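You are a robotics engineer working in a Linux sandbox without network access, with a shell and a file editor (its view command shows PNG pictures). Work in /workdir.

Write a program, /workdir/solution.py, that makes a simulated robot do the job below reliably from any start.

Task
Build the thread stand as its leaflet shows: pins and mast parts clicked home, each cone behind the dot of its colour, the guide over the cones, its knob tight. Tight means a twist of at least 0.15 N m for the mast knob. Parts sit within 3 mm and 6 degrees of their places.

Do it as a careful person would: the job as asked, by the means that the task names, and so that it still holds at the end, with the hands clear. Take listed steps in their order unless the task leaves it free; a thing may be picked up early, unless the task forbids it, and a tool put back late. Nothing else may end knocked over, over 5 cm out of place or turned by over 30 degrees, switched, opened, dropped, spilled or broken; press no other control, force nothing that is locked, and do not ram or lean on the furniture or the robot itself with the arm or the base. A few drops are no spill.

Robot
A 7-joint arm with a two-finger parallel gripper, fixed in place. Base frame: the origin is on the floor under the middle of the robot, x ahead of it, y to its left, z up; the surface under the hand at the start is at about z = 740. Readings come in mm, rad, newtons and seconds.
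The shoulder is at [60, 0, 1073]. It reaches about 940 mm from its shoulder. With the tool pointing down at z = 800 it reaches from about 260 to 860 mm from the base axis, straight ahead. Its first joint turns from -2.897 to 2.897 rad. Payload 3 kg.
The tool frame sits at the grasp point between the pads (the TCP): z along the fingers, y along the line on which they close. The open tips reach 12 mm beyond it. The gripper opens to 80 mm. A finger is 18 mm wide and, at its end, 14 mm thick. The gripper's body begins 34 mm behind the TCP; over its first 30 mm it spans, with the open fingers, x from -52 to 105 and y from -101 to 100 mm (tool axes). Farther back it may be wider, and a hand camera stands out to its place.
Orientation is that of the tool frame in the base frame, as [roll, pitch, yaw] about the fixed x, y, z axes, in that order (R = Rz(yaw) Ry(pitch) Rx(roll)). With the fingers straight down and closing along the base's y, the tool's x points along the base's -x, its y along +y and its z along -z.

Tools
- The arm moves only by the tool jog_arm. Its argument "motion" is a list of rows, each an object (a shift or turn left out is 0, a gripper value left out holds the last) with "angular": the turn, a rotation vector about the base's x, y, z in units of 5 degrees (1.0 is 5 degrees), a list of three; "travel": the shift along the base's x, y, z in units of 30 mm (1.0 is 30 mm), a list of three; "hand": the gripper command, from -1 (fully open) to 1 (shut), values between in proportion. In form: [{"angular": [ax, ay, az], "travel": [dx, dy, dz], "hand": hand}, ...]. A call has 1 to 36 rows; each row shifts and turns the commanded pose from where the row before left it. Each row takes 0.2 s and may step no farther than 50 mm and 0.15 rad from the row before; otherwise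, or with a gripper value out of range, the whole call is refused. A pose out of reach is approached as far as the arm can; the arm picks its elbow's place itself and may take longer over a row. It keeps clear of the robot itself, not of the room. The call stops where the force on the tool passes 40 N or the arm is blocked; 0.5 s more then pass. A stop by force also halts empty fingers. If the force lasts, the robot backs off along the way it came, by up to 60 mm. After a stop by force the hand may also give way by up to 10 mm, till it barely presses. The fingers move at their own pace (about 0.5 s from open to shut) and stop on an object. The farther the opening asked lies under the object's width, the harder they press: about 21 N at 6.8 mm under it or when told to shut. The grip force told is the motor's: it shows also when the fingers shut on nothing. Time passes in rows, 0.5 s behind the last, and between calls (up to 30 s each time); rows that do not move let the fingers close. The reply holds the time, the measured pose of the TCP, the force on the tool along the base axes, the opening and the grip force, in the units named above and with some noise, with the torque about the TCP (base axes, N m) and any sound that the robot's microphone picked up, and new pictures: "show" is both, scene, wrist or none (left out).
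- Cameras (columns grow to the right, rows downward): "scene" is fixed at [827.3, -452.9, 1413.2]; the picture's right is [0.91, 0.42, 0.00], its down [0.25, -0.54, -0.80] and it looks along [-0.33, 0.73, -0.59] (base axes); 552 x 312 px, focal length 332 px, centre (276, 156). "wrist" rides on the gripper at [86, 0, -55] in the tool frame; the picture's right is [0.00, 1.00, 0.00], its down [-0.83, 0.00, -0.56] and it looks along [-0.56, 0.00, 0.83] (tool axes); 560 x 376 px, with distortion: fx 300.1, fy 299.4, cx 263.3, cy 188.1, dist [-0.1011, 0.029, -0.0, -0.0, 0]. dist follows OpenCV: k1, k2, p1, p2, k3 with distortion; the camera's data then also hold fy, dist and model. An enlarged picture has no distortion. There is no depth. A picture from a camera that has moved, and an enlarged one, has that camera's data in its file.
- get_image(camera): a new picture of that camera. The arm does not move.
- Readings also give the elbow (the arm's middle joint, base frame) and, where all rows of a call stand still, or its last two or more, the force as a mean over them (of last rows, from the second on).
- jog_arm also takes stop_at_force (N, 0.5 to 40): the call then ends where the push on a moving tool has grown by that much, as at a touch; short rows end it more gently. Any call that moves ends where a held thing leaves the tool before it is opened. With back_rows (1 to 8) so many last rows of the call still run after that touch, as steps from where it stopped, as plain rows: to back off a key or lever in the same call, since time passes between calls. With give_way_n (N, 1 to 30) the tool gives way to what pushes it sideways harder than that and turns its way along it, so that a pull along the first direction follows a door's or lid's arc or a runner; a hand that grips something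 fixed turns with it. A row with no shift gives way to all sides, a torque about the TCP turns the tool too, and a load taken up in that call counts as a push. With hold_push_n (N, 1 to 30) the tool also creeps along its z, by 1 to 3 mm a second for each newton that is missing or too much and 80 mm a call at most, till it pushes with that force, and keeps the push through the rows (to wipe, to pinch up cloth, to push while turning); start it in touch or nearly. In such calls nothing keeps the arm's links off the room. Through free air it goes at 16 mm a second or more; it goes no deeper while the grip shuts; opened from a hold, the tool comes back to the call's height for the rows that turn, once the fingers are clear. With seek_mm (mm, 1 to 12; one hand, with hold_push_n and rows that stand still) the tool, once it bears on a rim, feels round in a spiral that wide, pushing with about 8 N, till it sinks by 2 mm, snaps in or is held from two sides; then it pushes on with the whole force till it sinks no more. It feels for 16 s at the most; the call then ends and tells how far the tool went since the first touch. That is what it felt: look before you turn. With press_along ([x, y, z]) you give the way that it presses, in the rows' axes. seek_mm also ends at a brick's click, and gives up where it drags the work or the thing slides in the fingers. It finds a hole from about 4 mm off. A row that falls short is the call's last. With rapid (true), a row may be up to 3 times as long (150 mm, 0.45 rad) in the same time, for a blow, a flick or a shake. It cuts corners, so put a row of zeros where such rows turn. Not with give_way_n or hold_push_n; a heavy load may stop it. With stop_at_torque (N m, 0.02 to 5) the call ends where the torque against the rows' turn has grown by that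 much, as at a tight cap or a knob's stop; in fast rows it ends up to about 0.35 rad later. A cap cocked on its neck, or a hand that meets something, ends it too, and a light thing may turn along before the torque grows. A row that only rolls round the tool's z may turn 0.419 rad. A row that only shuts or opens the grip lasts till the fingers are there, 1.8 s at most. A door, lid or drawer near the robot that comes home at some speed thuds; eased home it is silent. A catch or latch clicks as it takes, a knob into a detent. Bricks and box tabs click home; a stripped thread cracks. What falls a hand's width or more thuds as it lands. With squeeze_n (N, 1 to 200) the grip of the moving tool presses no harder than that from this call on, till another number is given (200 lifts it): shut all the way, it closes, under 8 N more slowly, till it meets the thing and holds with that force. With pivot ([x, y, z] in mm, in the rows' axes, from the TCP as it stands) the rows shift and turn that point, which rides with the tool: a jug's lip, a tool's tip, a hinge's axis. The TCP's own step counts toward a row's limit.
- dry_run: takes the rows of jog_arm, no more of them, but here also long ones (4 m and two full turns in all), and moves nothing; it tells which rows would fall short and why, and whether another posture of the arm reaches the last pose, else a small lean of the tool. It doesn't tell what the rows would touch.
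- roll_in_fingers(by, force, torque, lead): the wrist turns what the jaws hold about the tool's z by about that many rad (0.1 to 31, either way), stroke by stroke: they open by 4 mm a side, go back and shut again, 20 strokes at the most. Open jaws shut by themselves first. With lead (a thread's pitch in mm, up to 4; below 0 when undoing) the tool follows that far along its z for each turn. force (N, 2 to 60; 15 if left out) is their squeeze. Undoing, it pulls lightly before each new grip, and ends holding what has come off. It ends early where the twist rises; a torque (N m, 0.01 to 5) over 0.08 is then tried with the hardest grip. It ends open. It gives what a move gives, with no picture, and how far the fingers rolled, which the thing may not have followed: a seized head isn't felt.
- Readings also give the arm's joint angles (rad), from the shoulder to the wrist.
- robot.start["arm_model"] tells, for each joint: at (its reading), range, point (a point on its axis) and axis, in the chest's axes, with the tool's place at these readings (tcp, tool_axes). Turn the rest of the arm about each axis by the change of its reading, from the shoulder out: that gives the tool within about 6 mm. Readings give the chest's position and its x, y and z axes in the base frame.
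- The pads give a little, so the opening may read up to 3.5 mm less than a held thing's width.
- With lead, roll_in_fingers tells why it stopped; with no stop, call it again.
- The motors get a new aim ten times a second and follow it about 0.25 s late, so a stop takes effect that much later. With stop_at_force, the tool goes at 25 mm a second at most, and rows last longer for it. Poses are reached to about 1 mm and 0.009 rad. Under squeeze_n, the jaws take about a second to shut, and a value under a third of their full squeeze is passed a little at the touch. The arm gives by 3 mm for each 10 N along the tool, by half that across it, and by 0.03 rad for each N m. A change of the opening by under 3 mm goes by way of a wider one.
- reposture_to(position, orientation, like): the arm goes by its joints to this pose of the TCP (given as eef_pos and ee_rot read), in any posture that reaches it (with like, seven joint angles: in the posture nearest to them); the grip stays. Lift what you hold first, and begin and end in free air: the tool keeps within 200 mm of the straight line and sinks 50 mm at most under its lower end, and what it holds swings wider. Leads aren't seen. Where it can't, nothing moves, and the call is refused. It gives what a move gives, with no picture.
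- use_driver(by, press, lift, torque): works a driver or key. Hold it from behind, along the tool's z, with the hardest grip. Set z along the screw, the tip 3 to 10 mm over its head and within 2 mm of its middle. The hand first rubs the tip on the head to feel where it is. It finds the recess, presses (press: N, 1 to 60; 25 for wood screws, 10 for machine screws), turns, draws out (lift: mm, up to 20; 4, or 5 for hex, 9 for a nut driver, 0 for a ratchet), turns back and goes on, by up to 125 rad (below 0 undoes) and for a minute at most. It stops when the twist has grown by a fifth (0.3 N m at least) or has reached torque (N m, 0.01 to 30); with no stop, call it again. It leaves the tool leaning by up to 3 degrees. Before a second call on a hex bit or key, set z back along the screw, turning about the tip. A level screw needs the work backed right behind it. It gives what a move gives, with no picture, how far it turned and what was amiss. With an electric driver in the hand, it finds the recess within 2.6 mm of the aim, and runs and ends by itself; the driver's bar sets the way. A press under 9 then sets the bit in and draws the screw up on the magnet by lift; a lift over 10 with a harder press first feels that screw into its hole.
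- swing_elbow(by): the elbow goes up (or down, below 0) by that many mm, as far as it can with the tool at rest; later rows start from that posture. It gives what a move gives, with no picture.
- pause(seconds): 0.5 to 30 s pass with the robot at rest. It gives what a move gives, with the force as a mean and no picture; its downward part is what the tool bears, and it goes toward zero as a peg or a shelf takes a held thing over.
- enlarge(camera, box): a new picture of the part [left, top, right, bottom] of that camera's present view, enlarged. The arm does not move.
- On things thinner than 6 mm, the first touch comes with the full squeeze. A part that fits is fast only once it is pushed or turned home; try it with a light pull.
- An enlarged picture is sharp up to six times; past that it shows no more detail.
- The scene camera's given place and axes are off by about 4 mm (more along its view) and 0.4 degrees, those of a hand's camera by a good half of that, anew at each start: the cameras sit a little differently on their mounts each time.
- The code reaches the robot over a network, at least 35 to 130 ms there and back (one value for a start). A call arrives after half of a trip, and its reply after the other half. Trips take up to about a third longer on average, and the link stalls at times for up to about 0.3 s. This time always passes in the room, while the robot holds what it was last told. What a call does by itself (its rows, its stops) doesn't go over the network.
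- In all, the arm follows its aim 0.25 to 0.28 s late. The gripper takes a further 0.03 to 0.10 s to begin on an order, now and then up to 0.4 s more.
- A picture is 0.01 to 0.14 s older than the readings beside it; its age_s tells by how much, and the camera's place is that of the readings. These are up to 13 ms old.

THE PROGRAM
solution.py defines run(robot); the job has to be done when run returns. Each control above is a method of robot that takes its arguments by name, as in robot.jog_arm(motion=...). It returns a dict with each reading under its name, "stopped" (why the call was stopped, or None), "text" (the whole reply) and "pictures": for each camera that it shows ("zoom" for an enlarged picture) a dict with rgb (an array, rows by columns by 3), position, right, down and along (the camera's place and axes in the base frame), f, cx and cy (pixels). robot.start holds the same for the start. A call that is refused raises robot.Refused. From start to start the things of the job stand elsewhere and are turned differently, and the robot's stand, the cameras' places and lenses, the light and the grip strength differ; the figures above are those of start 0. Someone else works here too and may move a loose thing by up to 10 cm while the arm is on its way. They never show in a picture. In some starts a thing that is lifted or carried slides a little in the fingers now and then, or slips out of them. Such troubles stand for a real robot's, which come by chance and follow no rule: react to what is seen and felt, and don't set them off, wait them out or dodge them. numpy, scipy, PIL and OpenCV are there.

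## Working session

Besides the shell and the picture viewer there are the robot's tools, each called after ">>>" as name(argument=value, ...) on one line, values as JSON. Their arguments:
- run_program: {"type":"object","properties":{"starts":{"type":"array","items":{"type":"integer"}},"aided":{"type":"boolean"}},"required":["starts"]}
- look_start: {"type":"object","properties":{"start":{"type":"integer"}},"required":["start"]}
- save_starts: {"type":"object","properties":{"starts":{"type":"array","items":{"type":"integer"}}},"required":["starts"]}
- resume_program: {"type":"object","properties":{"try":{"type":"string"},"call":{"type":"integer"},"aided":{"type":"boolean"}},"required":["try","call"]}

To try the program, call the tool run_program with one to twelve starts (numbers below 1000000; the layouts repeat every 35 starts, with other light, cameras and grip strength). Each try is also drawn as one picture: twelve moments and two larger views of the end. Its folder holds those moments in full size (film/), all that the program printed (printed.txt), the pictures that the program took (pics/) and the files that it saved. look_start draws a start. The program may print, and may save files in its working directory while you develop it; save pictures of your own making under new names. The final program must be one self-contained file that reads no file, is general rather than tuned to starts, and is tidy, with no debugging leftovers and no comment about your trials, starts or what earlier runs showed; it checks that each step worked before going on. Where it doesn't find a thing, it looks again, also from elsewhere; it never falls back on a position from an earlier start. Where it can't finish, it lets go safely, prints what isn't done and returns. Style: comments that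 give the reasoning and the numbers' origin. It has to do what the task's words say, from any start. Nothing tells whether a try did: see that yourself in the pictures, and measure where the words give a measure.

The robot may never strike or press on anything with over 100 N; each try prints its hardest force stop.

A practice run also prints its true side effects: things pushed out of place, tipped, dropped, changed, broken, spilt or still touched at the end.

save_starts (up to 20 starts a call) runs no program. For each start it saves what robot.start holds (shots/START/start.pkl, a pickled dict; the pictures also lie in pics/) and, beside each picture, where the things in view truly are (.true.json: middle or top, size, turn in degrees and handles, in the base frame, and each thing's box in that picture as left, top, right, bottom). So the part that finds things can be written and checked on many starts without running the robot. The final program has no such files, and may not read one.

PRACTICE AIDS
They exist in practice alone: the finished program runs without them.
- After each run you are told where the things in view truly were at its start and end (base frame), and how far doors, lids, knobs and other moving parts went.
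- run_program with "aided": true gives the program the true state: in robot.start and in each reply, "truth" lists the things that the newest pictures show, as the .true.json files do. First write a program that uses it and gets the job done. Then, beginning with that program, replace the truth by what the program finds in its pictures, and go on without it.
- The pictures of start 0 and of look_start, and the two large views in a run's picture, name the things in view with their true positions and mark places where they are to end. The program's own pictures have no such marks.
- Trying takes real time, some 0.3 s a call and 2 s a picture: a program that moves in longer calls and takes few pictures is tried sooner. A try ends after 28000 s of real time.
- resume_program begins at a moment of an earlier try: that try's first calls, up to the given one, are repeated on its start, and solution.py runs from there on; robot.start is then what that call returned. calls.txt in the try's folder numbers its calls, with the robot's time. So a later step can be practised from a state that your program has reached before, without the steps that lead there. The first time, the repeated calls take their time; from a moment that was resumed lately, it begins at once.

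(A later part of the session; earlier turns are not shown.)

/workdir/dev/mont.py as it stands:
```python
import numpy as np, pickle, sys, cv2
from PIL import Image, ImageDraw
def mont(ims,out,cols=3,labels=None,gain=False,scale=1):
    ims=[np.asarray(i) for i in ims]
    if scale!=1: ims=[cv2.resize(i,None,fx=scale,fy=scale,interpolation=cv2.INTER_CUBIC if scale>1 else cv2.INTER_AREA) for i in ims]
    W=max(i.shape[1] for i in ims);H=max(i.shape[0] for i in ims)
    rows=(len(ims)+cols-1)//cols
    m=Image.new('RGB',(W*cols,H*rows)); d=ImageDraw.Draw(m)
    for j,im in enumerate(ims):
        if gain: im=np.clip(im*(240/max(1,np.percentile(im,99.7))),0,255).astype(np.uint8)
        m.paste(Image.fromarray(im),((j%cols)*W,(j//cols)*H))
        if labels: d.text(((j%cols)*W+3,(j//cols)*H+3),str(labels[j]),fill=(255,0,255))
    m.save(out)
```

>>> run_program(starts=[71,72,73,74,75,76,77,78,79,80])

```text
start 71: the program ran to its end; ended at 1142 s after 774 calls; force stops 0; side effects: none; picture: runs/032_start71/film.png
truly, at the start (base frame, mm): cone holder middle [633.0, 60.0, 766.0], turned -55.0 degrees; yellow thread cone middle [342.0, 424.0, 786.0], turned -45.0 degrees; spool cap middle [493.0, 466.0, 752.0], turned 96.0 degrees; cone holder middle [767.0, -60.0, 764.0], turned -65.0 degrees; green thread cone middle [339.0, 548.0, 786.0], turned -45.0 degrees; cone holder middle [546.0, 24.0, 766.0], turned -160.0 degrees; red thread cone middle [402.0, 484.0, 786.0], turned -45.0 degrees; spool cap middle [448.0, 683.0, 746.0], turned -115.0 degrees; cone holder middle [625.0, -89.0, 766.0], turned -81.0 degrees; blue thread cone middle [254.0, 487.0, 786.0], turned -54.0 degrees; thread guide middle [423.0, 151.0, 756.0],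 turned 169.0 degrees; spool pin middle [719.0, 186.0, 810.0], turned -45.0 degrees; spool pin middle [754.0, 151.0, 810.0], turned -45.0 degrees; spool pin middle [790.0, 115.0, 810.0], turned -45.0 degrees; spool pin middle [825.0, 80.0, 810.0], turned -45.0 degrees; black mast middle [701.0, 112.0, 819.0], turned -45.0 degrees
truly, at the end (base frame, mm): cone holder middle [549.0, 251.0, 790.0], turned -13.0 degrees; yellow thread cone middle [454.0, 344.0, 814.0], turned -45.0 degrees; spool cap middle [549.0, 251.0, 858.0], turned 70.0 degrees; cone holder middle [595.0, 205.0, 790.0], turned -65.0 degrees; green thread cone middle [502.0, 299.0, 814.0], turned -80.0 degrees; spool cap middle [454.0, 345.0, 858.0], turned -45.0 degrees; cone holder middle [454.0, 344.0, 790.0], turned -117.0 degrees; red thread cone middle [549.0, 250.0, 814.0], turned -80.0 degrees; spool cap middle [595.0, 204.0, 858.0], turned -147.0 degrees; cone holder middle [501.0, 298.0, 790.0], turned -41.0 degrees; blue thread cone middle [595.0, 205.0, 814.0], turned -106.0 degrees; spool cap middle [501.0, 298.0, 858.0], turned 46.0 degrees; thread guide middle [545.0, 295.0, 970.0], turned -46.0 degrees; spool pin middle [455.0, 344.0, 817.0], turned -15.0 degrees; spool pin middle [501.0, 298.0, 817.0], turned -30.0 degrees; spool pin middle [548.0, 251.0, 817.0], turned -34.0 degrees
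guide: it doesn't go over the square
The thread stand is built.

start 72: the program ran to its end; ended at 1337 s after 858 calls; force stops 0; side effects: none; picture: runs/032_start72/film.png
truly, at the start (base frame, mm): cone holder middle [586.0, 91.0, 766.0], turned -70.0 degrees; yellow thread cone middle [307.0, 601.0, 786.0], turned -45.0 degrees; spool cap middle [247.0, 765.0, 755.0], turned 22.0 degrees; cone holder middle [571.0, 257.0, 766.0], turned -71.0 degrees; green thread cone middle [303.0, 725.0, 786.0], turned -45.0 degrees; spool cap middle [96.0, 632.0, 753.0], turned 114.0 degrees; cone holder middle [726.0, 103.0, 763.0], turned 136.0 degrees; red thread cone middle [378.0, 670.0, 786.0], turned -66.0 degrees; spool cap middle [313.0, 334.0, 750.0], turned -78.0 degrees; cone holder middle [825.0, 189.0, 762.0], turned -19.0 degrees; blue thread cone middle [243.0, 665.0, 786.0], turned -45.0 degrees; spool cap middle [366.0, 768.0, 746.0], turned -158.0 degrees; thread guide middle [397.0, 359.0, 756.0], turned -45.0 degrees; spool pin middle [684.0, 363.0, 810.0], turned -45.0 degrees; spool pin middle [719.0, 327.0, 810.0], turned -45.0 degrees; spool pin middle [754.0, 292.0, 810.0], turned -45.0 degrees
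truly, at the end (base frame, mm): cone holder middle [419.0, 521.0, 790.0], turned -26.0 degrees; yellow thread cone middle [420.0, 521.0, 814.0], turned -62.0 degrees; spool cap middle [513.0, 427.0, 858.0], turned -17.0 degrees; cone holder middle [466.0, 475.0, 790.0], turned -71.0 degrees; green thread cone middle [465.0, 475.0, 814.0], turned -63.0 degrees; spool cap middle [466.0, 475.0, 858.0], turned 93.0 degrees; cone holder middle [513.0, 427.0, 790.0], turned 153.0 degrees; red thread cone middle [512.0, 427.0, 814.0], turned -70.0 degrees; spool cap middle [419.0, 520.0, 858.0], turned -93.0 degrees; cone holder middle [560.0, 381.0, 790.0], turned -38.0 degrees; blue thread cone middle [559.0, 382.0, 814.0], turned 21.0 degrees; spool cap middle [560.0, 382.0, 858.0], turned 172.0 degrees; thread guide middle [509.0, 472.0, 970.0], turned -47.0 degrees; spool pin middle [419.0, 521.0, 817.0], turned -18.0 degrees; spool pin middle [466.0, 475.0, 817.0], turned -43.0 degrees; spool pin middle [513.0, 428.0, 816.0], turned -22.0 degrees
cone: it is not where it was
cone: stopped in row 8: the held thing left the tool; the commanded pose is now the measured one
The thread stand is built.

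start 73: the program ran to its end; ended at 1331 s after 888 calls; force stops 0; side effects: none; picture: runs/032_start73/film.png
truly, at the start (base frame, mm): cone holder middle [822.0, 304.0, 757.0], turned -58.0 degrees; yellow thread cone middle [307.0, 530.0, 786.0], turned -45.0 degrees; cone holder middle [708.0, 56.0, 766.0], turned 71.0 degrees; green thread cone middle [289.0, 667.0, 786.0], turned 38.0 degrees; spool cap middle [129.0, 649.0, 746.0], turned -80.0 degrees; cone holder middle [507.0, 162.0, 766.0], turned -21.0 degrees; red thread cone middle [367.0, 591.0, 786.0], turned -45.0 degrees; spool cap middle [245.0, 376.0, 755.0], turned -125.0 degrees; cone holder middle [838.0, 91.0, 757.0], turned -13.0 degrees; blue thread cone middle [243.0, 594.0, 786.0], turned -45.0 degrees; spool cap middle [225.0, 467.0, 755.0], turned 76.0 degrees; thread guide middle [397.0, 288.0, 756.0], turned -45.0 degrees; spool pin middle [684.0, 292.0, 810.0], turned -45.0 degrees; spool pin middle [719.0, 257.0, 810.0], turned -45.0 degrees; spool pin middle [754.0, 221.0, 810.0], turned -45.0 degrees; spool pin middle [790.0, 186.0, 810.0], turned -45.0 degrees
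truly, at the end (base frame, mm): cone holder middle [559.0, 310.0, 790.0], turned -65.0 degrees; yellow thread cone middle [421.0, 450.0, 814.0], turned -130.0 degrees; spool cap middle [559.0, 311.0, 858.0], turned 135.0 degrees; cone holder middle [466.0, 404.0, 790.0], turned 123.0 degrees; green thread cone middle [466.0, 404.0, 814.0], turned 33.0 degrees; spool cap middle [513.0, 358.0, 858.0], turned -129.0 degrees; cone holder middle [420.0, 451.0, 790.0], turned 14.0 degrees; red thread cone middle [513.0, 358.0, 814.0], turned -66.0 degrees; spool cap middle [420.0, 451.0, 858.0], turned -133.0 degrees; cone holder middle [513.0, 358.0, 790.0], turned 11.0 degrees; blue thread cone middle [560.0, 311.0, 814.0], turned -57.0 degrees; spool cap middle [466.0, 404.0, 858.0], turned 54.0 degrees; thread guide middle [509.0, 401.0, 970.0], turned -45.0 degrees; spool pin middle [420.0, 451.0, 817.0], turned -19.0 degrees; spool pin middle [466.0, 404.0, 817.0], turned -22.0 degrees; spool pin middle [513.0, 358.0, 817.0], turned -11.0 degrees
pin: it has left the fingers
The thread stand is built.

start 74: the program ran to its end; ended at 1173 s after 764 calls; force stops 0; side effects: none; picture: runs/032_start74/film.png
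truly, at the start (base frame, mm): cone holder middle [897.0, -9.0, 757.0], turned -132.0 degrees; yellow thread cone middle [307.0, 389.0, 786.0], turned -45.0 degrees; spool cap middle [374.0, 551.0, 746.0], turned 145.0 degrees; cone holder middle [884.0, 201.0, 757.0], turned 129.0 degrees; green thread cone middle [303.0, 513.0, 786.0], turned -45.0 degrees; spool cap middle [499.0, 394.0, 751.0], turned 169.0 degrees; cone holder middle [596.0, -160.0, 763.0], turned 36.0 degrees; red thread cone middle [384.0, 439.0, 786.0], turned 156.0 degrees; spool cap middle [197.0, 361.0, 755.0], turned -62.0 degrees; cone holder middle [754.0, -30.0, 766.0], turned -41.0 degrees; blue thread cone middle [243.0, 453.0, 786.0], turned -45.0 degrees; spool cap middle [85.0, 357.0, 751.0], turned -9.0 degrees; thread guide middle [397.0, 147.0, 756.0], turned -45.0 degrees; spool pin middle [684.0, 151.0, 810.0], turned -45.0 degrees; spool pin middle [719.0, 115.0, 810.0], turned -45.0 degrees; spool pin middle [754.0, 80.0, 810.0], turned -45.0 degrees
truly, at the end (base frame, mm): cone holder middle [513.0, 216.0, 790.0], turned 111.0 degrees; yellow thread cone middle [419.0, 309.0, 814.0], turned -58.0 degrees; spool cap middle [560.0, 169.0, 858.0], turned 103.0 degrees; cone holder middle [560.0, 169.0, 790.0], turned -127.0 degrees; green thread cone middle [465.0, 261.0, 814.0], turned -39.0 degrees; spool cap middle [420.0, 309.0, 858.0], turned -145.0 degrees; cone holder middle [419.0, 309.0, 790.0], turned 98.0 degrees; red thread cone middle [514.0, 215.0, 814.0], turned 92.0 degrees; spool cap middle [514.0, 216.0, 858.0], turned -108.0 degrees; cone holder middle [466.0, 262.0, 790.0], turned 20.0 degrees; blue thread cone middle [559.0, 168.0, 814.0],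 turned -80.0 degrees; spool cap middle [465.0, 263.0, 858.0], turned -81.0 degrees; thread guide middle [509.0, 260.0, 970.0], turned -47.0 degrees; spool pin middle [419.0, 309.0, 816.0], turned 32.0 degrees; black mast middle [528.0, 277.0, 821.0], turned -45.0 degrees; mast extension middle [527.0, 277.0, 925.0], turned 45.0 degrees
The thread stand is built.

start 75: the program ran to its end; ended at 1050 s after 674 calls; force stops 0; side effects: none; picture: runs/032_start75/film.png
truly, at the start (base frame, mm): cone holder middle [803.0, -130.0, 757.0], turned 110.0 degrees; yellow thread cone middle [307.0, 389.0, 786.0], turned -45.0 degrees; cone holder middle [628.0, 27.0, 766.0], turned -157.0 degrees; green thread cone middle [317.0, 499.0, 786.0], turned 16.0 degrees; spool cap middle [477.0, 448.0, 746.0], turned -42.0 degrees; cone holder middle [697.0, -60.0, 766.0], turned 22.0 degrees; red thread cone middle [367.0, 449.0, 786.0], turned -45.0 degrees; cone holder middle [496.0, 21.0, 766.0], turned -7.0 degrees; blue thread cone middle [243.0, 453.0, 786.0], turned -45.0 degrees; spool cap middle [358.0, 71.0, 746.0], turned -77.0 degrees; thread guide middle [397.0, 147.0, 756.0], turned -45.0 degrees; spool pin middle [684.0, 151.0, 810.0], turned -45.0 degrees; spool pin middle [719.0, 115.0, 810.0], turned -45.0 degrees; spool pin middle [755.0, 80.0, 810.0], turned -45.0 degrees; spool pin middle [790.0, 45.0, 810.0], turned -45.0 degrees; black mast middle [666.0, 76.0, 819.0], turned -45.0 degrees
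truly, at the end (base frame, mm): cone holder middle [560.0, 169.0, 790.0], turned 121.0 degrees; yellow thread cone middle [420.0, 308.0, 814.0], turned -68.0 degrees; spool cap middle [514.0, 216.0, 858.0], turned 172.0 degrees; cone holder middle [466.0, 263.0, 790.0], turned -111.0 degrees; green thread cone middle [465.0, 262.0, 814.0], turned -7.0 degrees; spool cap middle [560.0, 169.0, 858.0], turned -68.0 degrees; cone holder middle [513.0, 216.0, 790.0], turned 58.0 degrees; red thread cone middle [511.0, 216.0, 814.0], turned -91.0 degrees; spool cap middle [467.0, 263.0, 858.0], turned -102.0 degrees; cone holder middle [420.0, 309.0, 790.0], turned 5.0 degrees; blue thread cone middle [559.0, 169.0, 814.0], turned -99.0 degrees; spool cap middle [420.0, 309.0, 858.0], turned -50.0 degrees; thread guide middle [509.0, 260.0, 970.0], turned -47.0 degrees; spool pin middle [420.0, 309.0, 817.0], turned -15.0 degrees; spool pin middle [466.0, 263.0, 816.0], turned -18.0 degrees; spool pin middle [513.0, 216.0, 816.0], turned -26.0 degrees
The thread stand is built.

start 76: the program ran to its end; ended at 1168 s after 830 calls; force stops 1, the hardest at 40 N; side effects: none; picture: runs/032_start76/film.png
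truly, at the start (base frame, mm): cone holder middle [465.0, 101.0, 766.0], turned 180.0 degrees; yellow thread cone middle [254.0, 499.0, 786.0], turned 50.0 degrees; spool cap middle [123.0, 532.0, 755.0], turned -164.0 degrees; cone holder middle [850.0, 187.0, 757.0], turned 178.0 degrees; green thread cone middle [252.0, 608.0, 786.0], turned -177.0 degrees; spool cap middle [176.0, 460.0, 755.0], turned -44.0 degrees; cone holder middle [794.0, 31.0, 757.0], turned -129.0 degrees; red thread cone middle [332.0, 555.0, 786.0], turned -45.0 degrees; spool cap middle [146.0, 597.0, 755.0], turned 167.0 degrees; cone holder middle [611.0, -78.0, 764.0], turned 167.0 degrees; blue thread cone middle [199.0, 550.0, 786.0], turned 150.0 degrees; spool cap middle [335.0, 479.0, 755.0], turned -37.0 degrees; thread guide middle [340.0, 248.0, 756.0], turned -48.0 degrees; spool pin middle [648.0, 257.0, 810.0], turned -45.0 degrees; spool pin middle [684.0, 221.0, 810.0], turned -45.0 degrees; spool pin middle [719.0, 186.0, 810.0], turned -45.0 degrees
truly, at the end (base frame, mm): cone holder middle [384.0, 416.0, 790.0], turned -120.0 degrees; yellow thread cone middle [383.0, 416.0, 814.0], turned 46.0 degrees; spool cap middle [431.0, 368.0, 858.0], turned 159.0 degrees; cone holder middle [524.0, 276.0, 790.0], turned -169.0 degrees; green thread cone middle [430.0, 366.0, 814.0], turned 159.0 degrees; spool cap middle [383.0, 416.0, 858.0], turned -66.0 degrees; cone holder middle [477.0, 322.0, 790.0], turned -83.0 degrees; red thread cone middle [477.0, 323.0, 814.0], turned -63.0 degrees; spool cap middle [524.0, 276.0, 858.0], turned 118.0 degrees; cone holder middle [431.0, 368.0, 790.0], turned -144.0 degrees; blue thread cone middle [525.0, 276.0, 814.0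], turned 107.0 degrees; spool cap middle [477.0, 322.0, 858.0], turned -95.0 degrees; thread guide middle [473.0, 366.0, 970.0], turned -47.0 degrees; spool pin middle [384.0, 415.0, 817.0], turned -14.0 degrees; spool pin middle [431.0, 368.0, 817.0], turned -44.0 degrees; spool pin middle [477.0, 322.0, 817.0], turned -25.0 degrees
The thread stand is built.

start 77: the program ran to its end; ended at 1241 s after 862 calls; force stops 0; side effects: none; picture: runs/032_start77/film.png
truly, at the start (base frame, mm): cone holder middle [728.0, 88.0, 766.0], turned -165.0 degrees; yellow thread cone middle [307.0, 530.0, 786.0], turned -45.0 degrees; spool cap middle [38.0, 546.0, 746.0], turned 175.0 degrees; cone holder middle [592.0, -5.0, 765.0], turned -173.0 degrees; spool cap middle [489.0, 541.0, 752.0], turned 102.0 degrees; cone holder middle [530.0, 77.0, 766.0], turned -91.0 degrees; red thread cone middle [367.0, 590.0, 786.0], turned -45.0 degrees; spool cap middle [141.0, 540.0, 755.0], turned -116.0 degrees; cone holder middle [695.0, 350.0, 762.0], turned -47.0 degrees; blue thread cone middle [230.0, 582.0, 786.0], turned -85.0 degrees; thread guide middle [397.0, 288.0, 756.0], turned -45.0 degrees; spool pin middle [684.0, 292.0, 810.0], turned -45.0 degrees; spool pin middle [719.0, 257.0, 810.0], turned -45.0 degrees; spool pin middle [754.0, 221.0, 810.0], turned -45.0 degrees; spool pin middle [790.0, 186.0, 810.0], turned -45.0 degrees; black mast middle [666.0, 218.0, 819.0], turned -45.0 degrees
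truly, at the end (base frame, mm): cone holder middle [513.0, 358.0, 790.0], turned -139.0 degrees; yellow thread cone middle [419.0, 452.0, 814.0], turned -66.0 degrees; spool cap middle [467.0, 404.0, 858.0], turned 125.0 degrees; cone holder middle [467.0, 404.0, 790.0], turned -170.0 degrees; green thread cone middle [467.0, 404.0, 814.0], turned -66.0 degrees; spool cap middle [512.0, 358.0, 858.0], turned 80.0 degrees; cone holder middle [420.0, 451.0, 790.0], turned -52.0 degrees; red thread cone middle [513.0, 356.0, 814.0], turned -69.0 degrees; spool cap middle [420.0, 450.0, 858.0], turned -143.0 degrees; cone holder middle [559.0, 310.0, 790.0], turned -19.0 degrees; blue thread cone middle [560.0, 310.0, 814.0], turned -123.0 degrees; spool cap middle [559.0, 309.0, 858.0], turned -171.0 degrees; thread guide middle [509.0, 401.0, 970.0], turned -46.0 degrees; spool pin middle [420.0, 450.0, 817.0], turned -16.0 degrees; spool pin middle [466.0, 404.0, 817.0], turned -43.0 degrees; spool pin middle [513.0, 357.0, 817.0], turned -24.0 degrees
cone holder: it is not where it was
The thread stand is built.

start 78: the program ran to its end; ended at 1212 s after 755 calls; force stops 0; side effects: none; picture: runs/032_start78/film.png
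truly, at the start (base frame, mm): cone holder middle [890.0, 205.0, 757.0], turned 90.0 degrees; yellow thread cone middle [378.0, 460.0, 786.0], turned -45.0 degrees; spool cap middle [488.0, 687.0, 746.0], turned -176.0 degrees; cone holder middle [662.0, -33.0, 766.0], turned -83.0 degrees; green thread cone middle [373.0, 598.0, 786.0], turned 36.0 degrees; cone holder middle [755.0, -71.0, 765.0], turned -130.0 degrees; red thread cone middle [414.0, 523.0, 786.0], turned -167.0 degrees; cone holder middle [866.0, 39.0, 764.0], turned -122.0 degrees; blue thread cone middle [314.0, 523.0, 786.0], turned -45.0 degrees; spool cap middle [272.0, 571.0, 755.0], turned 108.0 degrees; thread guide middle [463.0, 203.0, 756.0], turned 146.0 degrees; spool pin middle [754.0, 221.0, 810.0], turned -45.0 degrees; spool pin middle [790.0, 186.0, 810.0], turned -45.0 degrees; spool pin middle [825.0, 151.0, 810.0], turned -45.0 degrees; spool pin middle [861.0, 115.0, 810.0], turned -45.0 degrees; black mast middle [737.0, 147.0, 819.0], turned -45.0 degrees
truly, at the end (base frame, mm): cone holder middle [630.0, 240.0, 790.0], turned -153.0 degrees; yellow thread cone middle [490.0, 378.0, 814.0], turned -48.0 degrees; spool cap middle [630.0, 239.0, 858.0], turned 150.0 degrees; cone holder middle [490.0, 379.0, 790.0], turned -37.0 degrees; green thread cone middle [538.0, 333.0, 814.0], turned -43.0 degrees; spool cap middle [490.0, 380.0, 858.0], turned -159.0 degrees; cone holder middle [537.0, 333.0, 790.0], turned -99.0 degrees; red thread cone middle [583.0, 286.0, 814.0], turned 160.0 degrees; spool cap middle [536.0, 333.0, 858.0], turned -164.0 degrees; cone holder middle [583.0, 287.0, 790.0], turned 134.0 degrees; blue thread cone middle [631.0, 241.0,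 814.0], turned -85.0 degrees; spool cap middle [583.0, 286.0, 858.0], turned 73.0 degrees; thread guide middle [579.0, 331.0, 970.0], turned -48.0 degrees; spool pin middle [490.0, 380.0, 817.0], turned 18.0 degrees; spool pin middle [537.0, 333.0, 817.0], turned -31.0 degrees; spool pin middle [583.0, 286.0, 817.0], turned -35.0 degrees
guide: it doesn't go over the square
guide: it doesn't go over the square
The thread stand is built.

start 79: the program ran to its end; ended at 1291 s after 740 calls; force stops 0; side effects: none; picture: runs/032_start79/film.png
truly, at the start (base frame, mm): cone holder middle [444.0, 52.0, 766.0], turned -44.0 degrees; yellow thread cone middle [283.0, 431.0, 786.0], turned -42.0 degrees; spool cap middle [158.0, 251.0, 746.0], turned -175.0 degrees; cone holder middle [727.0, 217.0, 757.0], turned -18.0 degrees; green thread cone middle [278.0, 557.0, 786.0], turned -7.0 degrees; spool cap middle [185.0, 578.0, 753.0], turned -80.0 degrees; cone holder middle [598.0, -27.0, 766.0], turned -104.0 degrees; red thread cone middle [332.0, 484.0, 786.0], turned -45.0 degrees; spool cap middle [243.0, 632.0, 753.0], turned 99.0 degrees; cone holder middle [621.0, -120.0, 766.0], turned 31.0 degrees; blue thread cone middle [216.0, 500.0, 786.0], turned -9.0 degrees; spool cap middle [106.0, 485.0, 755.0], turned -82.0 degrees; thread guide middle [362.0, 182.0, 756.0], turned -45.0 degrees; spool pin middle [648.0, 186.0, 810.0], turned -45.0 degrees; spool pin middle [684.0, 151.0, 810.0], turned -45.0 degrees; spool pin middle [719.0, 115.0, 810.0], turned -45.0 degrees
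truly, at the end (base frame, mm): cone holder middle [384.0, 345.0, 790.0], turned 1.0 degrees; yellow thread cone middle [384.0, 344.0, 814.0], turned -35.0 degrees; spool cap middle [384.0, 345.0, 858.0], turned 134.0 degrees; cone holder middle [524.0, 204.0, 790.0], turned -6.0 degrees; green thread cone middle [430.0, 297.0, 814.0], turned 5.0 degrees; spool cap middle [478.0, 252.0, 858.0], turned -112.0 degrees; cone holder middle [430.0, 298.0, 790.0], turned -32.0 degrees; red thread cone middle [477.0, 251.0, 814.0], turned -82.0 degrees; spool cap middle [524.0, 205.0, 858.0], turned 88.0 degrees; cone holder middle [478.0, 251.0, 790.0], turned 79.0 degrees; blue thread cone middle [524.0, 203.0, 814.0], turned -47.0 degrees; spool cap middle [431.0, 298.0, 858.0], turned -133.0 degrees; thread guide middle [474.0, 295.0, 970.0], turned -47.0 degrees; spool pin middle [384.0, 345.0, 816.0], turned 30.0 degrees; spool pin middle [431.0, 298.0, 816.0], turned -16.0 degrees; spool pin middle [477.0, 251.0, 816.0], turned -31.0 degrees
The thread stand is built.

start 80: the program ran to its end; ended at 1180 s after 814 calls; force stops 0; side effects: none; picture: runs/032_start80/film.png
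truly, at the start (base frame, mm): cone holder middle [636.0, 279.0, 766.0], turned -45.0 degrees; yellow thread cone middle [330.0, 630.0, 786.0], turned 58.0 degrees; spool cap middle [134.0, 660.0, 755.0], turned 172.0 degrees; cone holder middle [801.0, 202.0, 766.0], turned -48.0 degrees; green thread cone middle [339.0, 760.0, 786.0], turned -45.0 degrees; spool cap middle [200.0, 744.0, 751.0], turned -33.0 degrees; cone holder middle [578.0, 142.0, 763.0], turned 6.0 degrees; red thread cone middle [409.0, 686.0, 786.0], turned 69.0 degrees; spool cap middle [220.0, 620.0, 755.0], turned -115.0 degrees; cone holder middle [641.0, 76.0, 763.0], turned 91.0 degrees; blue thread cone middle [279.0, 700.0, 786.0], turned -45.0 degrees; spool cap middle [302.0, 416.0, 751.0], turned -144.0 degrees; thread guide middle [461.0, 350.0, 756.0], turned -29.0 degrees; spool pin middle [719.0, 398.0, 810.0], turned -45.0 degrees; spool pin middle [754.0, 363.0, 810.0], turned -45.0 degrees; spool pin middle [790.0, 327.0, 810.0], turned -45.0 degrees
truly, at the end (base frame, mm): cone holder middle [548.0, 463.0, 790.0], turned -33.0 degrees; yellow thread cone middle [455.0, 557.0, 814.0], turned 60.0 degrees; spool cap middle [548.0, 463.0, 858.0], turned 135.0 degrees; cone holder middle [594.0, 416.0, 790.0], turned -28.0 degrees; green thread cone middle [500.0, 509.0, 814.0], turned -70.0 degrees; spool cap middle [595.0, 417.0, 858.0], turned -40.0 degrees; cone holder middle [455.0, 557.0, 790.0], turned 54.0 degrees; red thread cone middle [547.0, 463.0, 814.0], turned 49.0 degrees; spool cap middle [501.0, 511.0, 858.0], turned -110.0 degrees; cone holder middle [501.0, 510.0, 790.0], turned 93.0 degrees; blue thread cone middle [594.0, 416.0, 814.0], turned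 -70.0 degrees; spool cap middle [455.0, 556.0, 858.0], turned -154.0 degrees; thread guide middle [544.0, 507.0, 970.0], turned -47.0 degrees; spool pin middle [595.0, 417.0, 817.0], turned -31.0 degrees; black mast middle [563.0, 525.0, 821.0], turned 44.0 degrees; mast extension middle [563.0, 525.0, 925.0], turned 45.0 degrees
cone: it has left the fingers
cap: stopped in row 14: the held thing left the tool; the commanded pose is now the measured one
The thread stand is built.
```

```bash
cd /workdir; cmp solution.py /tmp/solution_032.py && echo same; export OMP_NUM_THREADS=1; cat /tmp/ends.py; python3 /tmp/ends.py 032; ls runs/032_start76; cat runs/032_start76/printed.txt; grep -n -i "stop\|force" runs/032_start76/calls.txt | head -60
```

```text
same
import sys,glob; sys.path.insert(0,'/workdir/dev')
from mont import *
r=sys.argv[1]
fs=sorted(glob.glob(f'/workdir/runs/{r}_start*/film/11_*.png'))
ims=[np.array(Image.open(f).convert('RGB')) for f in fs]; print(ims[0].shape)
ims=[cv2.resize(i[int(i.shape[0]*.1):int(i.shape[0]*.8),int(i.shape[1]*.2):int(i.shape[1]*.7)],(400,320),interpolation=cv2.INTER_CUBIC) for i in ims]
mont(ims,'/workdir/pics/a.png',4,[f.split('/')[3] for f in fs])
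(400, 640, 3)
calls.txt
film
film.png
pics
printed.txt
solution.py
The thread stand is built.
```

View /workdir/pics/a.png

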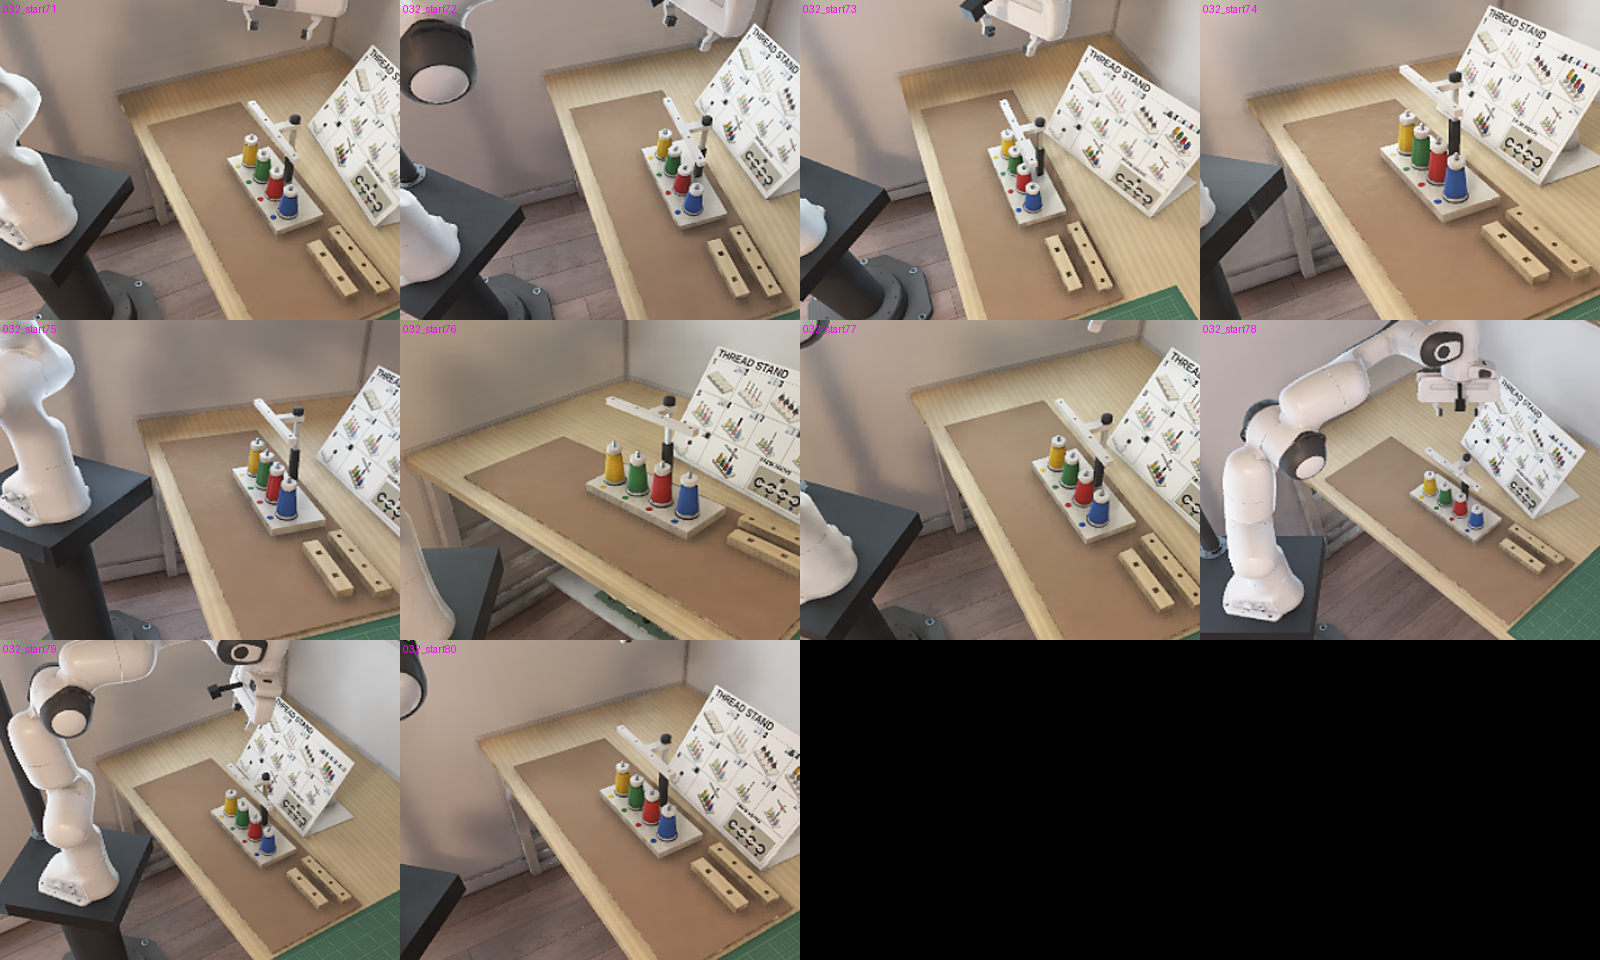

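```bash
cd /workdir; head -30 runs/032_start76/calls.txt; wc -l runs/032_start7*/calls.txt runs/032_start80/calls.txt; ls runs/032_start76/film; ls runs/032_start76/pics | wc -l; for s in 71 72 73 74 75 76 77 78 79 80; do echo == $s; cat runs/032_start$s/printed.txt; done
```

```text
1 0.8 s jog_arm
2 2.7 s jog_arm
3 3.8 s pause
4 3.8 s get_image
5 5.4 s jog_arm
6 6.5 s pause
7 6.5 s enlarge
8 9.0 s jog_arm
9 10.0 s pause
10 10.1 s enlarge
11 12.2 s jog_arm
12 13.3 s pause
13 13.3 s enlarge
14 15.6 s jog_arm
15 16.6 s pause
16 16.7 s enlarge
17 18.1 s jog_arm
18 19.2 s pause
19 19.2 s get_image
20 21.1 s jog_arm
21 22.6 s reposture_to
22 23.6 s pause
23 23.7 s get_image
24 25.4 s jog_arm
25 26.5 s pause
26 26.5 s get_image
27 28.4 s jog_arm
28 29.4 s pause
29 29.5 s get_image
30 31.4 s jog_arm
   774 runs/032_start71/calls.txt
   858 runs/032_start72/calls.txt
   888 runs/032_start73/calls.txt
   764 runs/032_start74/calls.txt
   674 runs/032_start75/calls.txt
   830 runs/032_start76/calls.txt
   862 runs/032_start77/calls.txt
   755 runs/032_start78/calls.txt
   740 runs/032_start79/calls.txt
   814 runs/032_start80/calls.txt
  7959 total
00_0s.png
01_38s.png
02_99s.png
03_140s.png
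04_195s.png
05_269s.png
06_377s.png
07_522s.png
08_723s.png
09_848s.png
10_993s.png
11_1168s.png
304
== 71
guide: it doesn't go over the square
The thread stand is built.
== 72
cone: it is not where it was
cone: stopped in row 8: the held thing left the tool; the commanded pose is now the measured one
The thread stand is built.
== 73
pin: it has left the fingers
The thread stand is built.
== 74
The thread stand is built.
== 75
The thread stand is built.
== 76
The thread stand is built.
== 77
cone holder: it is not where it was
The thread stand is built.
== 78
guide: it doesn't go over the square
guide: it doesn't go over the square
The thread stand is built.
== 79
The thread stand is built.
== 80
cone: it has left the fingers
cap: stopped in row 14: the held thing left the tool; the commanded pose is now the measured one
The thread stand is built.
```

View /workdir/runs/032_start76/film.png

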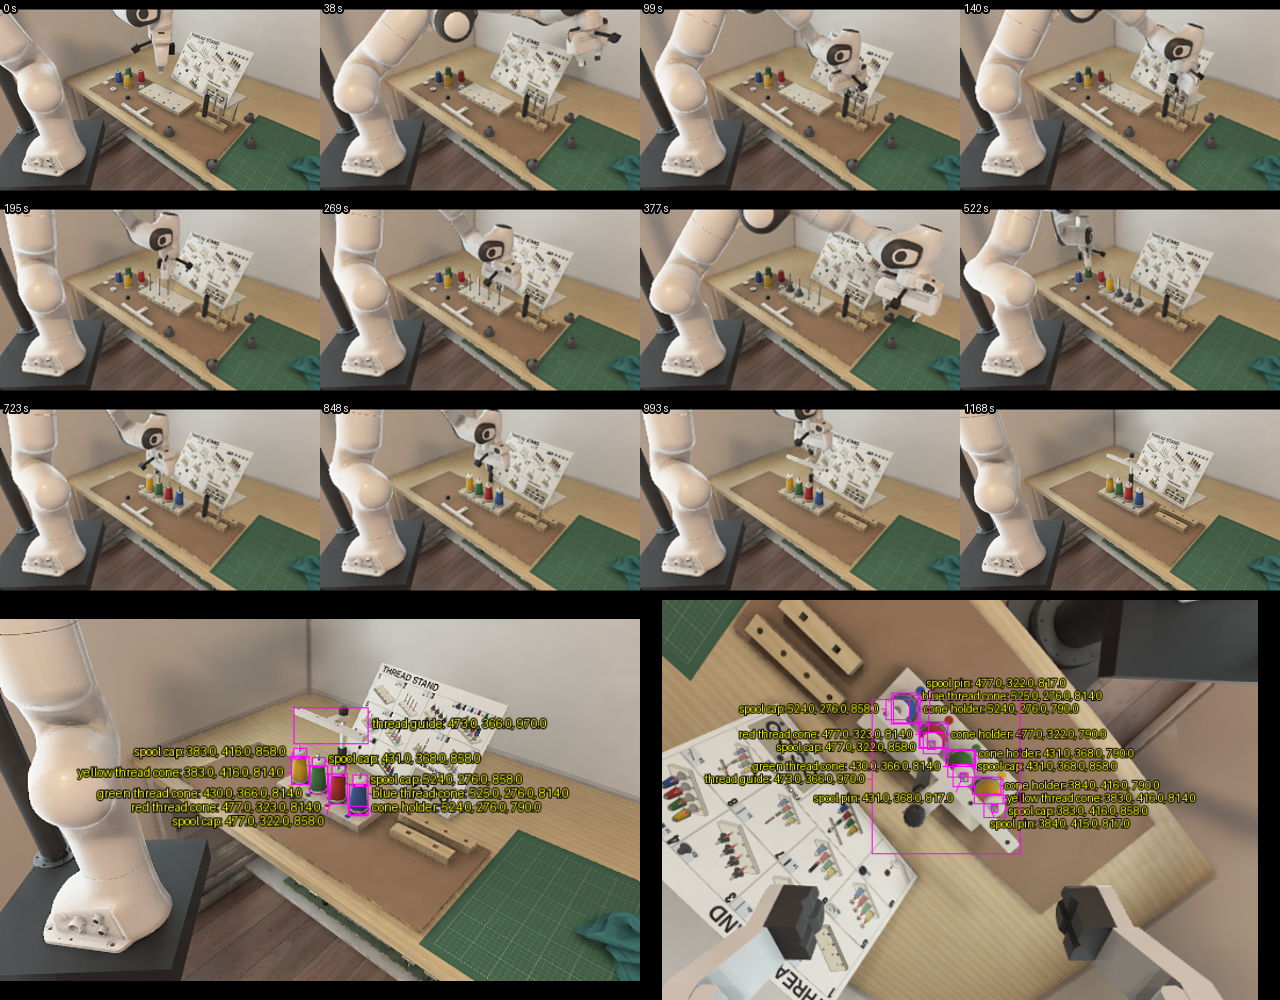

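```bash
cd /workdir; export OMP_NUM_THREADS=1; cat > /tmp/ends2.py <<'E'
import sys,glob; sys.path.insert(0,'/workdir/dev')
from mont import *
fs=sorted(glob.glob('/workdir/runs/032_start*/film/11_*.png'))
out=[]
for f in fs:
    im=np.array(Image.open(f).convert('RGB'))
    h=cv2.cvtColor(im,cv2.COLOR_RGB2HSV)
    m=((h[...,0]>105)&(h[...,0]<125)&(h[...,1]>120)&(h[...,2]>60)).astype(np.uint8)
    n,l,st,c=cv2.connectedComponentsWithStats(m)
    k=1+np.argmax(st[1:,4]); x,y=c[k]; s=st[k,3]*2.6
    x0,x1,y0,y1=int(x-s*1.5),int(x+s*.7),int(y-s*1.75),int(y+s*.55)
    out.append(cv2.resize(im[max(y0,0):y1,max(x0,0):x1],(390,410),interpolation=cv2.INTER_CUBIC))
mont(out,'/workdir/pics/b.png',4,[f.split('/')[3] for f in fs])
E
python3 /tmp/ends2.py; ls runs/032_start76/pics | head; cat runs/032_start76/pics/$(ls runs/032_start76/pics | grep json | sed -n 20p); echo; awk '{print $4}' runs/032_start76/calls.txt | sort | uniq -c; awk 'NF>4' runs/032_start76/calls.txt | head; grep -n "stop_at_force\|hold_push_n\|\"stopped\"\|\.stopped" solution.py
```

```text
000_scene.json
000_scene.png
000_wrist.json
000_wrist.png
004_wrist.json
004_wrist.png
008_zoom.json
008_zoom.png
011_zoom.json
011_zoom.png
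{"position": [455.0, 374.2, 965.6], "right": [-0.4976, -0.8675, -0.0023], "down": [-0.7588, 0.434, 0.4856], "along": [-0.4202, 0.2433, -0.8742], "f": 439.3, "cx": 289.5, "cy": 79.8, "age_s": 0.037}
    137 enlarge
     13 get_image
    381 jog_arm
    294 pause
      1 reposture_to
      3 roll_in_fingers
      1 swing_elbow
671:            if self.jog(rows[first:first + 36], **options)["stopped"]:
672:                return self.reply["stopped"]
729:        if not self.follow([shifted(T, 8 * Z)], step=8, stop_at_force=3):
730:            self.follow([shifted(T, -beyond * Z)], step=2.5, stop_at_force=3)
734:        self.jog([{}] * rows, hold_push_n=force, press_along=[0, 0, -1], **options)
745:            if self.reply["stopped"]:
746:                return max(rolled, 0.01) * ("torque asked for" in self.reply["stopped"])
1846:            if arm.follow([T], step=8, stop_at_force=8):
1927:        if arm.follow([tool(6)], step=8, stop_at_force=6):
1940:        if arm.follow([end], step=8, stop_at_force=10) and arm.place[2] > end[2, 3] + 8:
1945:        return bool(self.arm.follow([shifted(self.arm.T, 7 * Z)], step=4, stop_at_force=3)) and not self.arm.empty
2072:            arm.move(T, step=8, stop_at_force=6)
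2244:            arm.follow([shifted(arm.T, drag)], step=6, hold_push_n=3, press_along=[0, 0, -1])
2277:            if arm.follow([end], step=6, stop_at_force=3) and self.above(bore) > bore.depth - 4:
2279:            arm.follow([shifted(arm.T, drag)], step=6, stop_at_force=4)
2327:                arm.follow([shifted(arm.T, -250 * Z)], step=8, stop_at_force=3)
```

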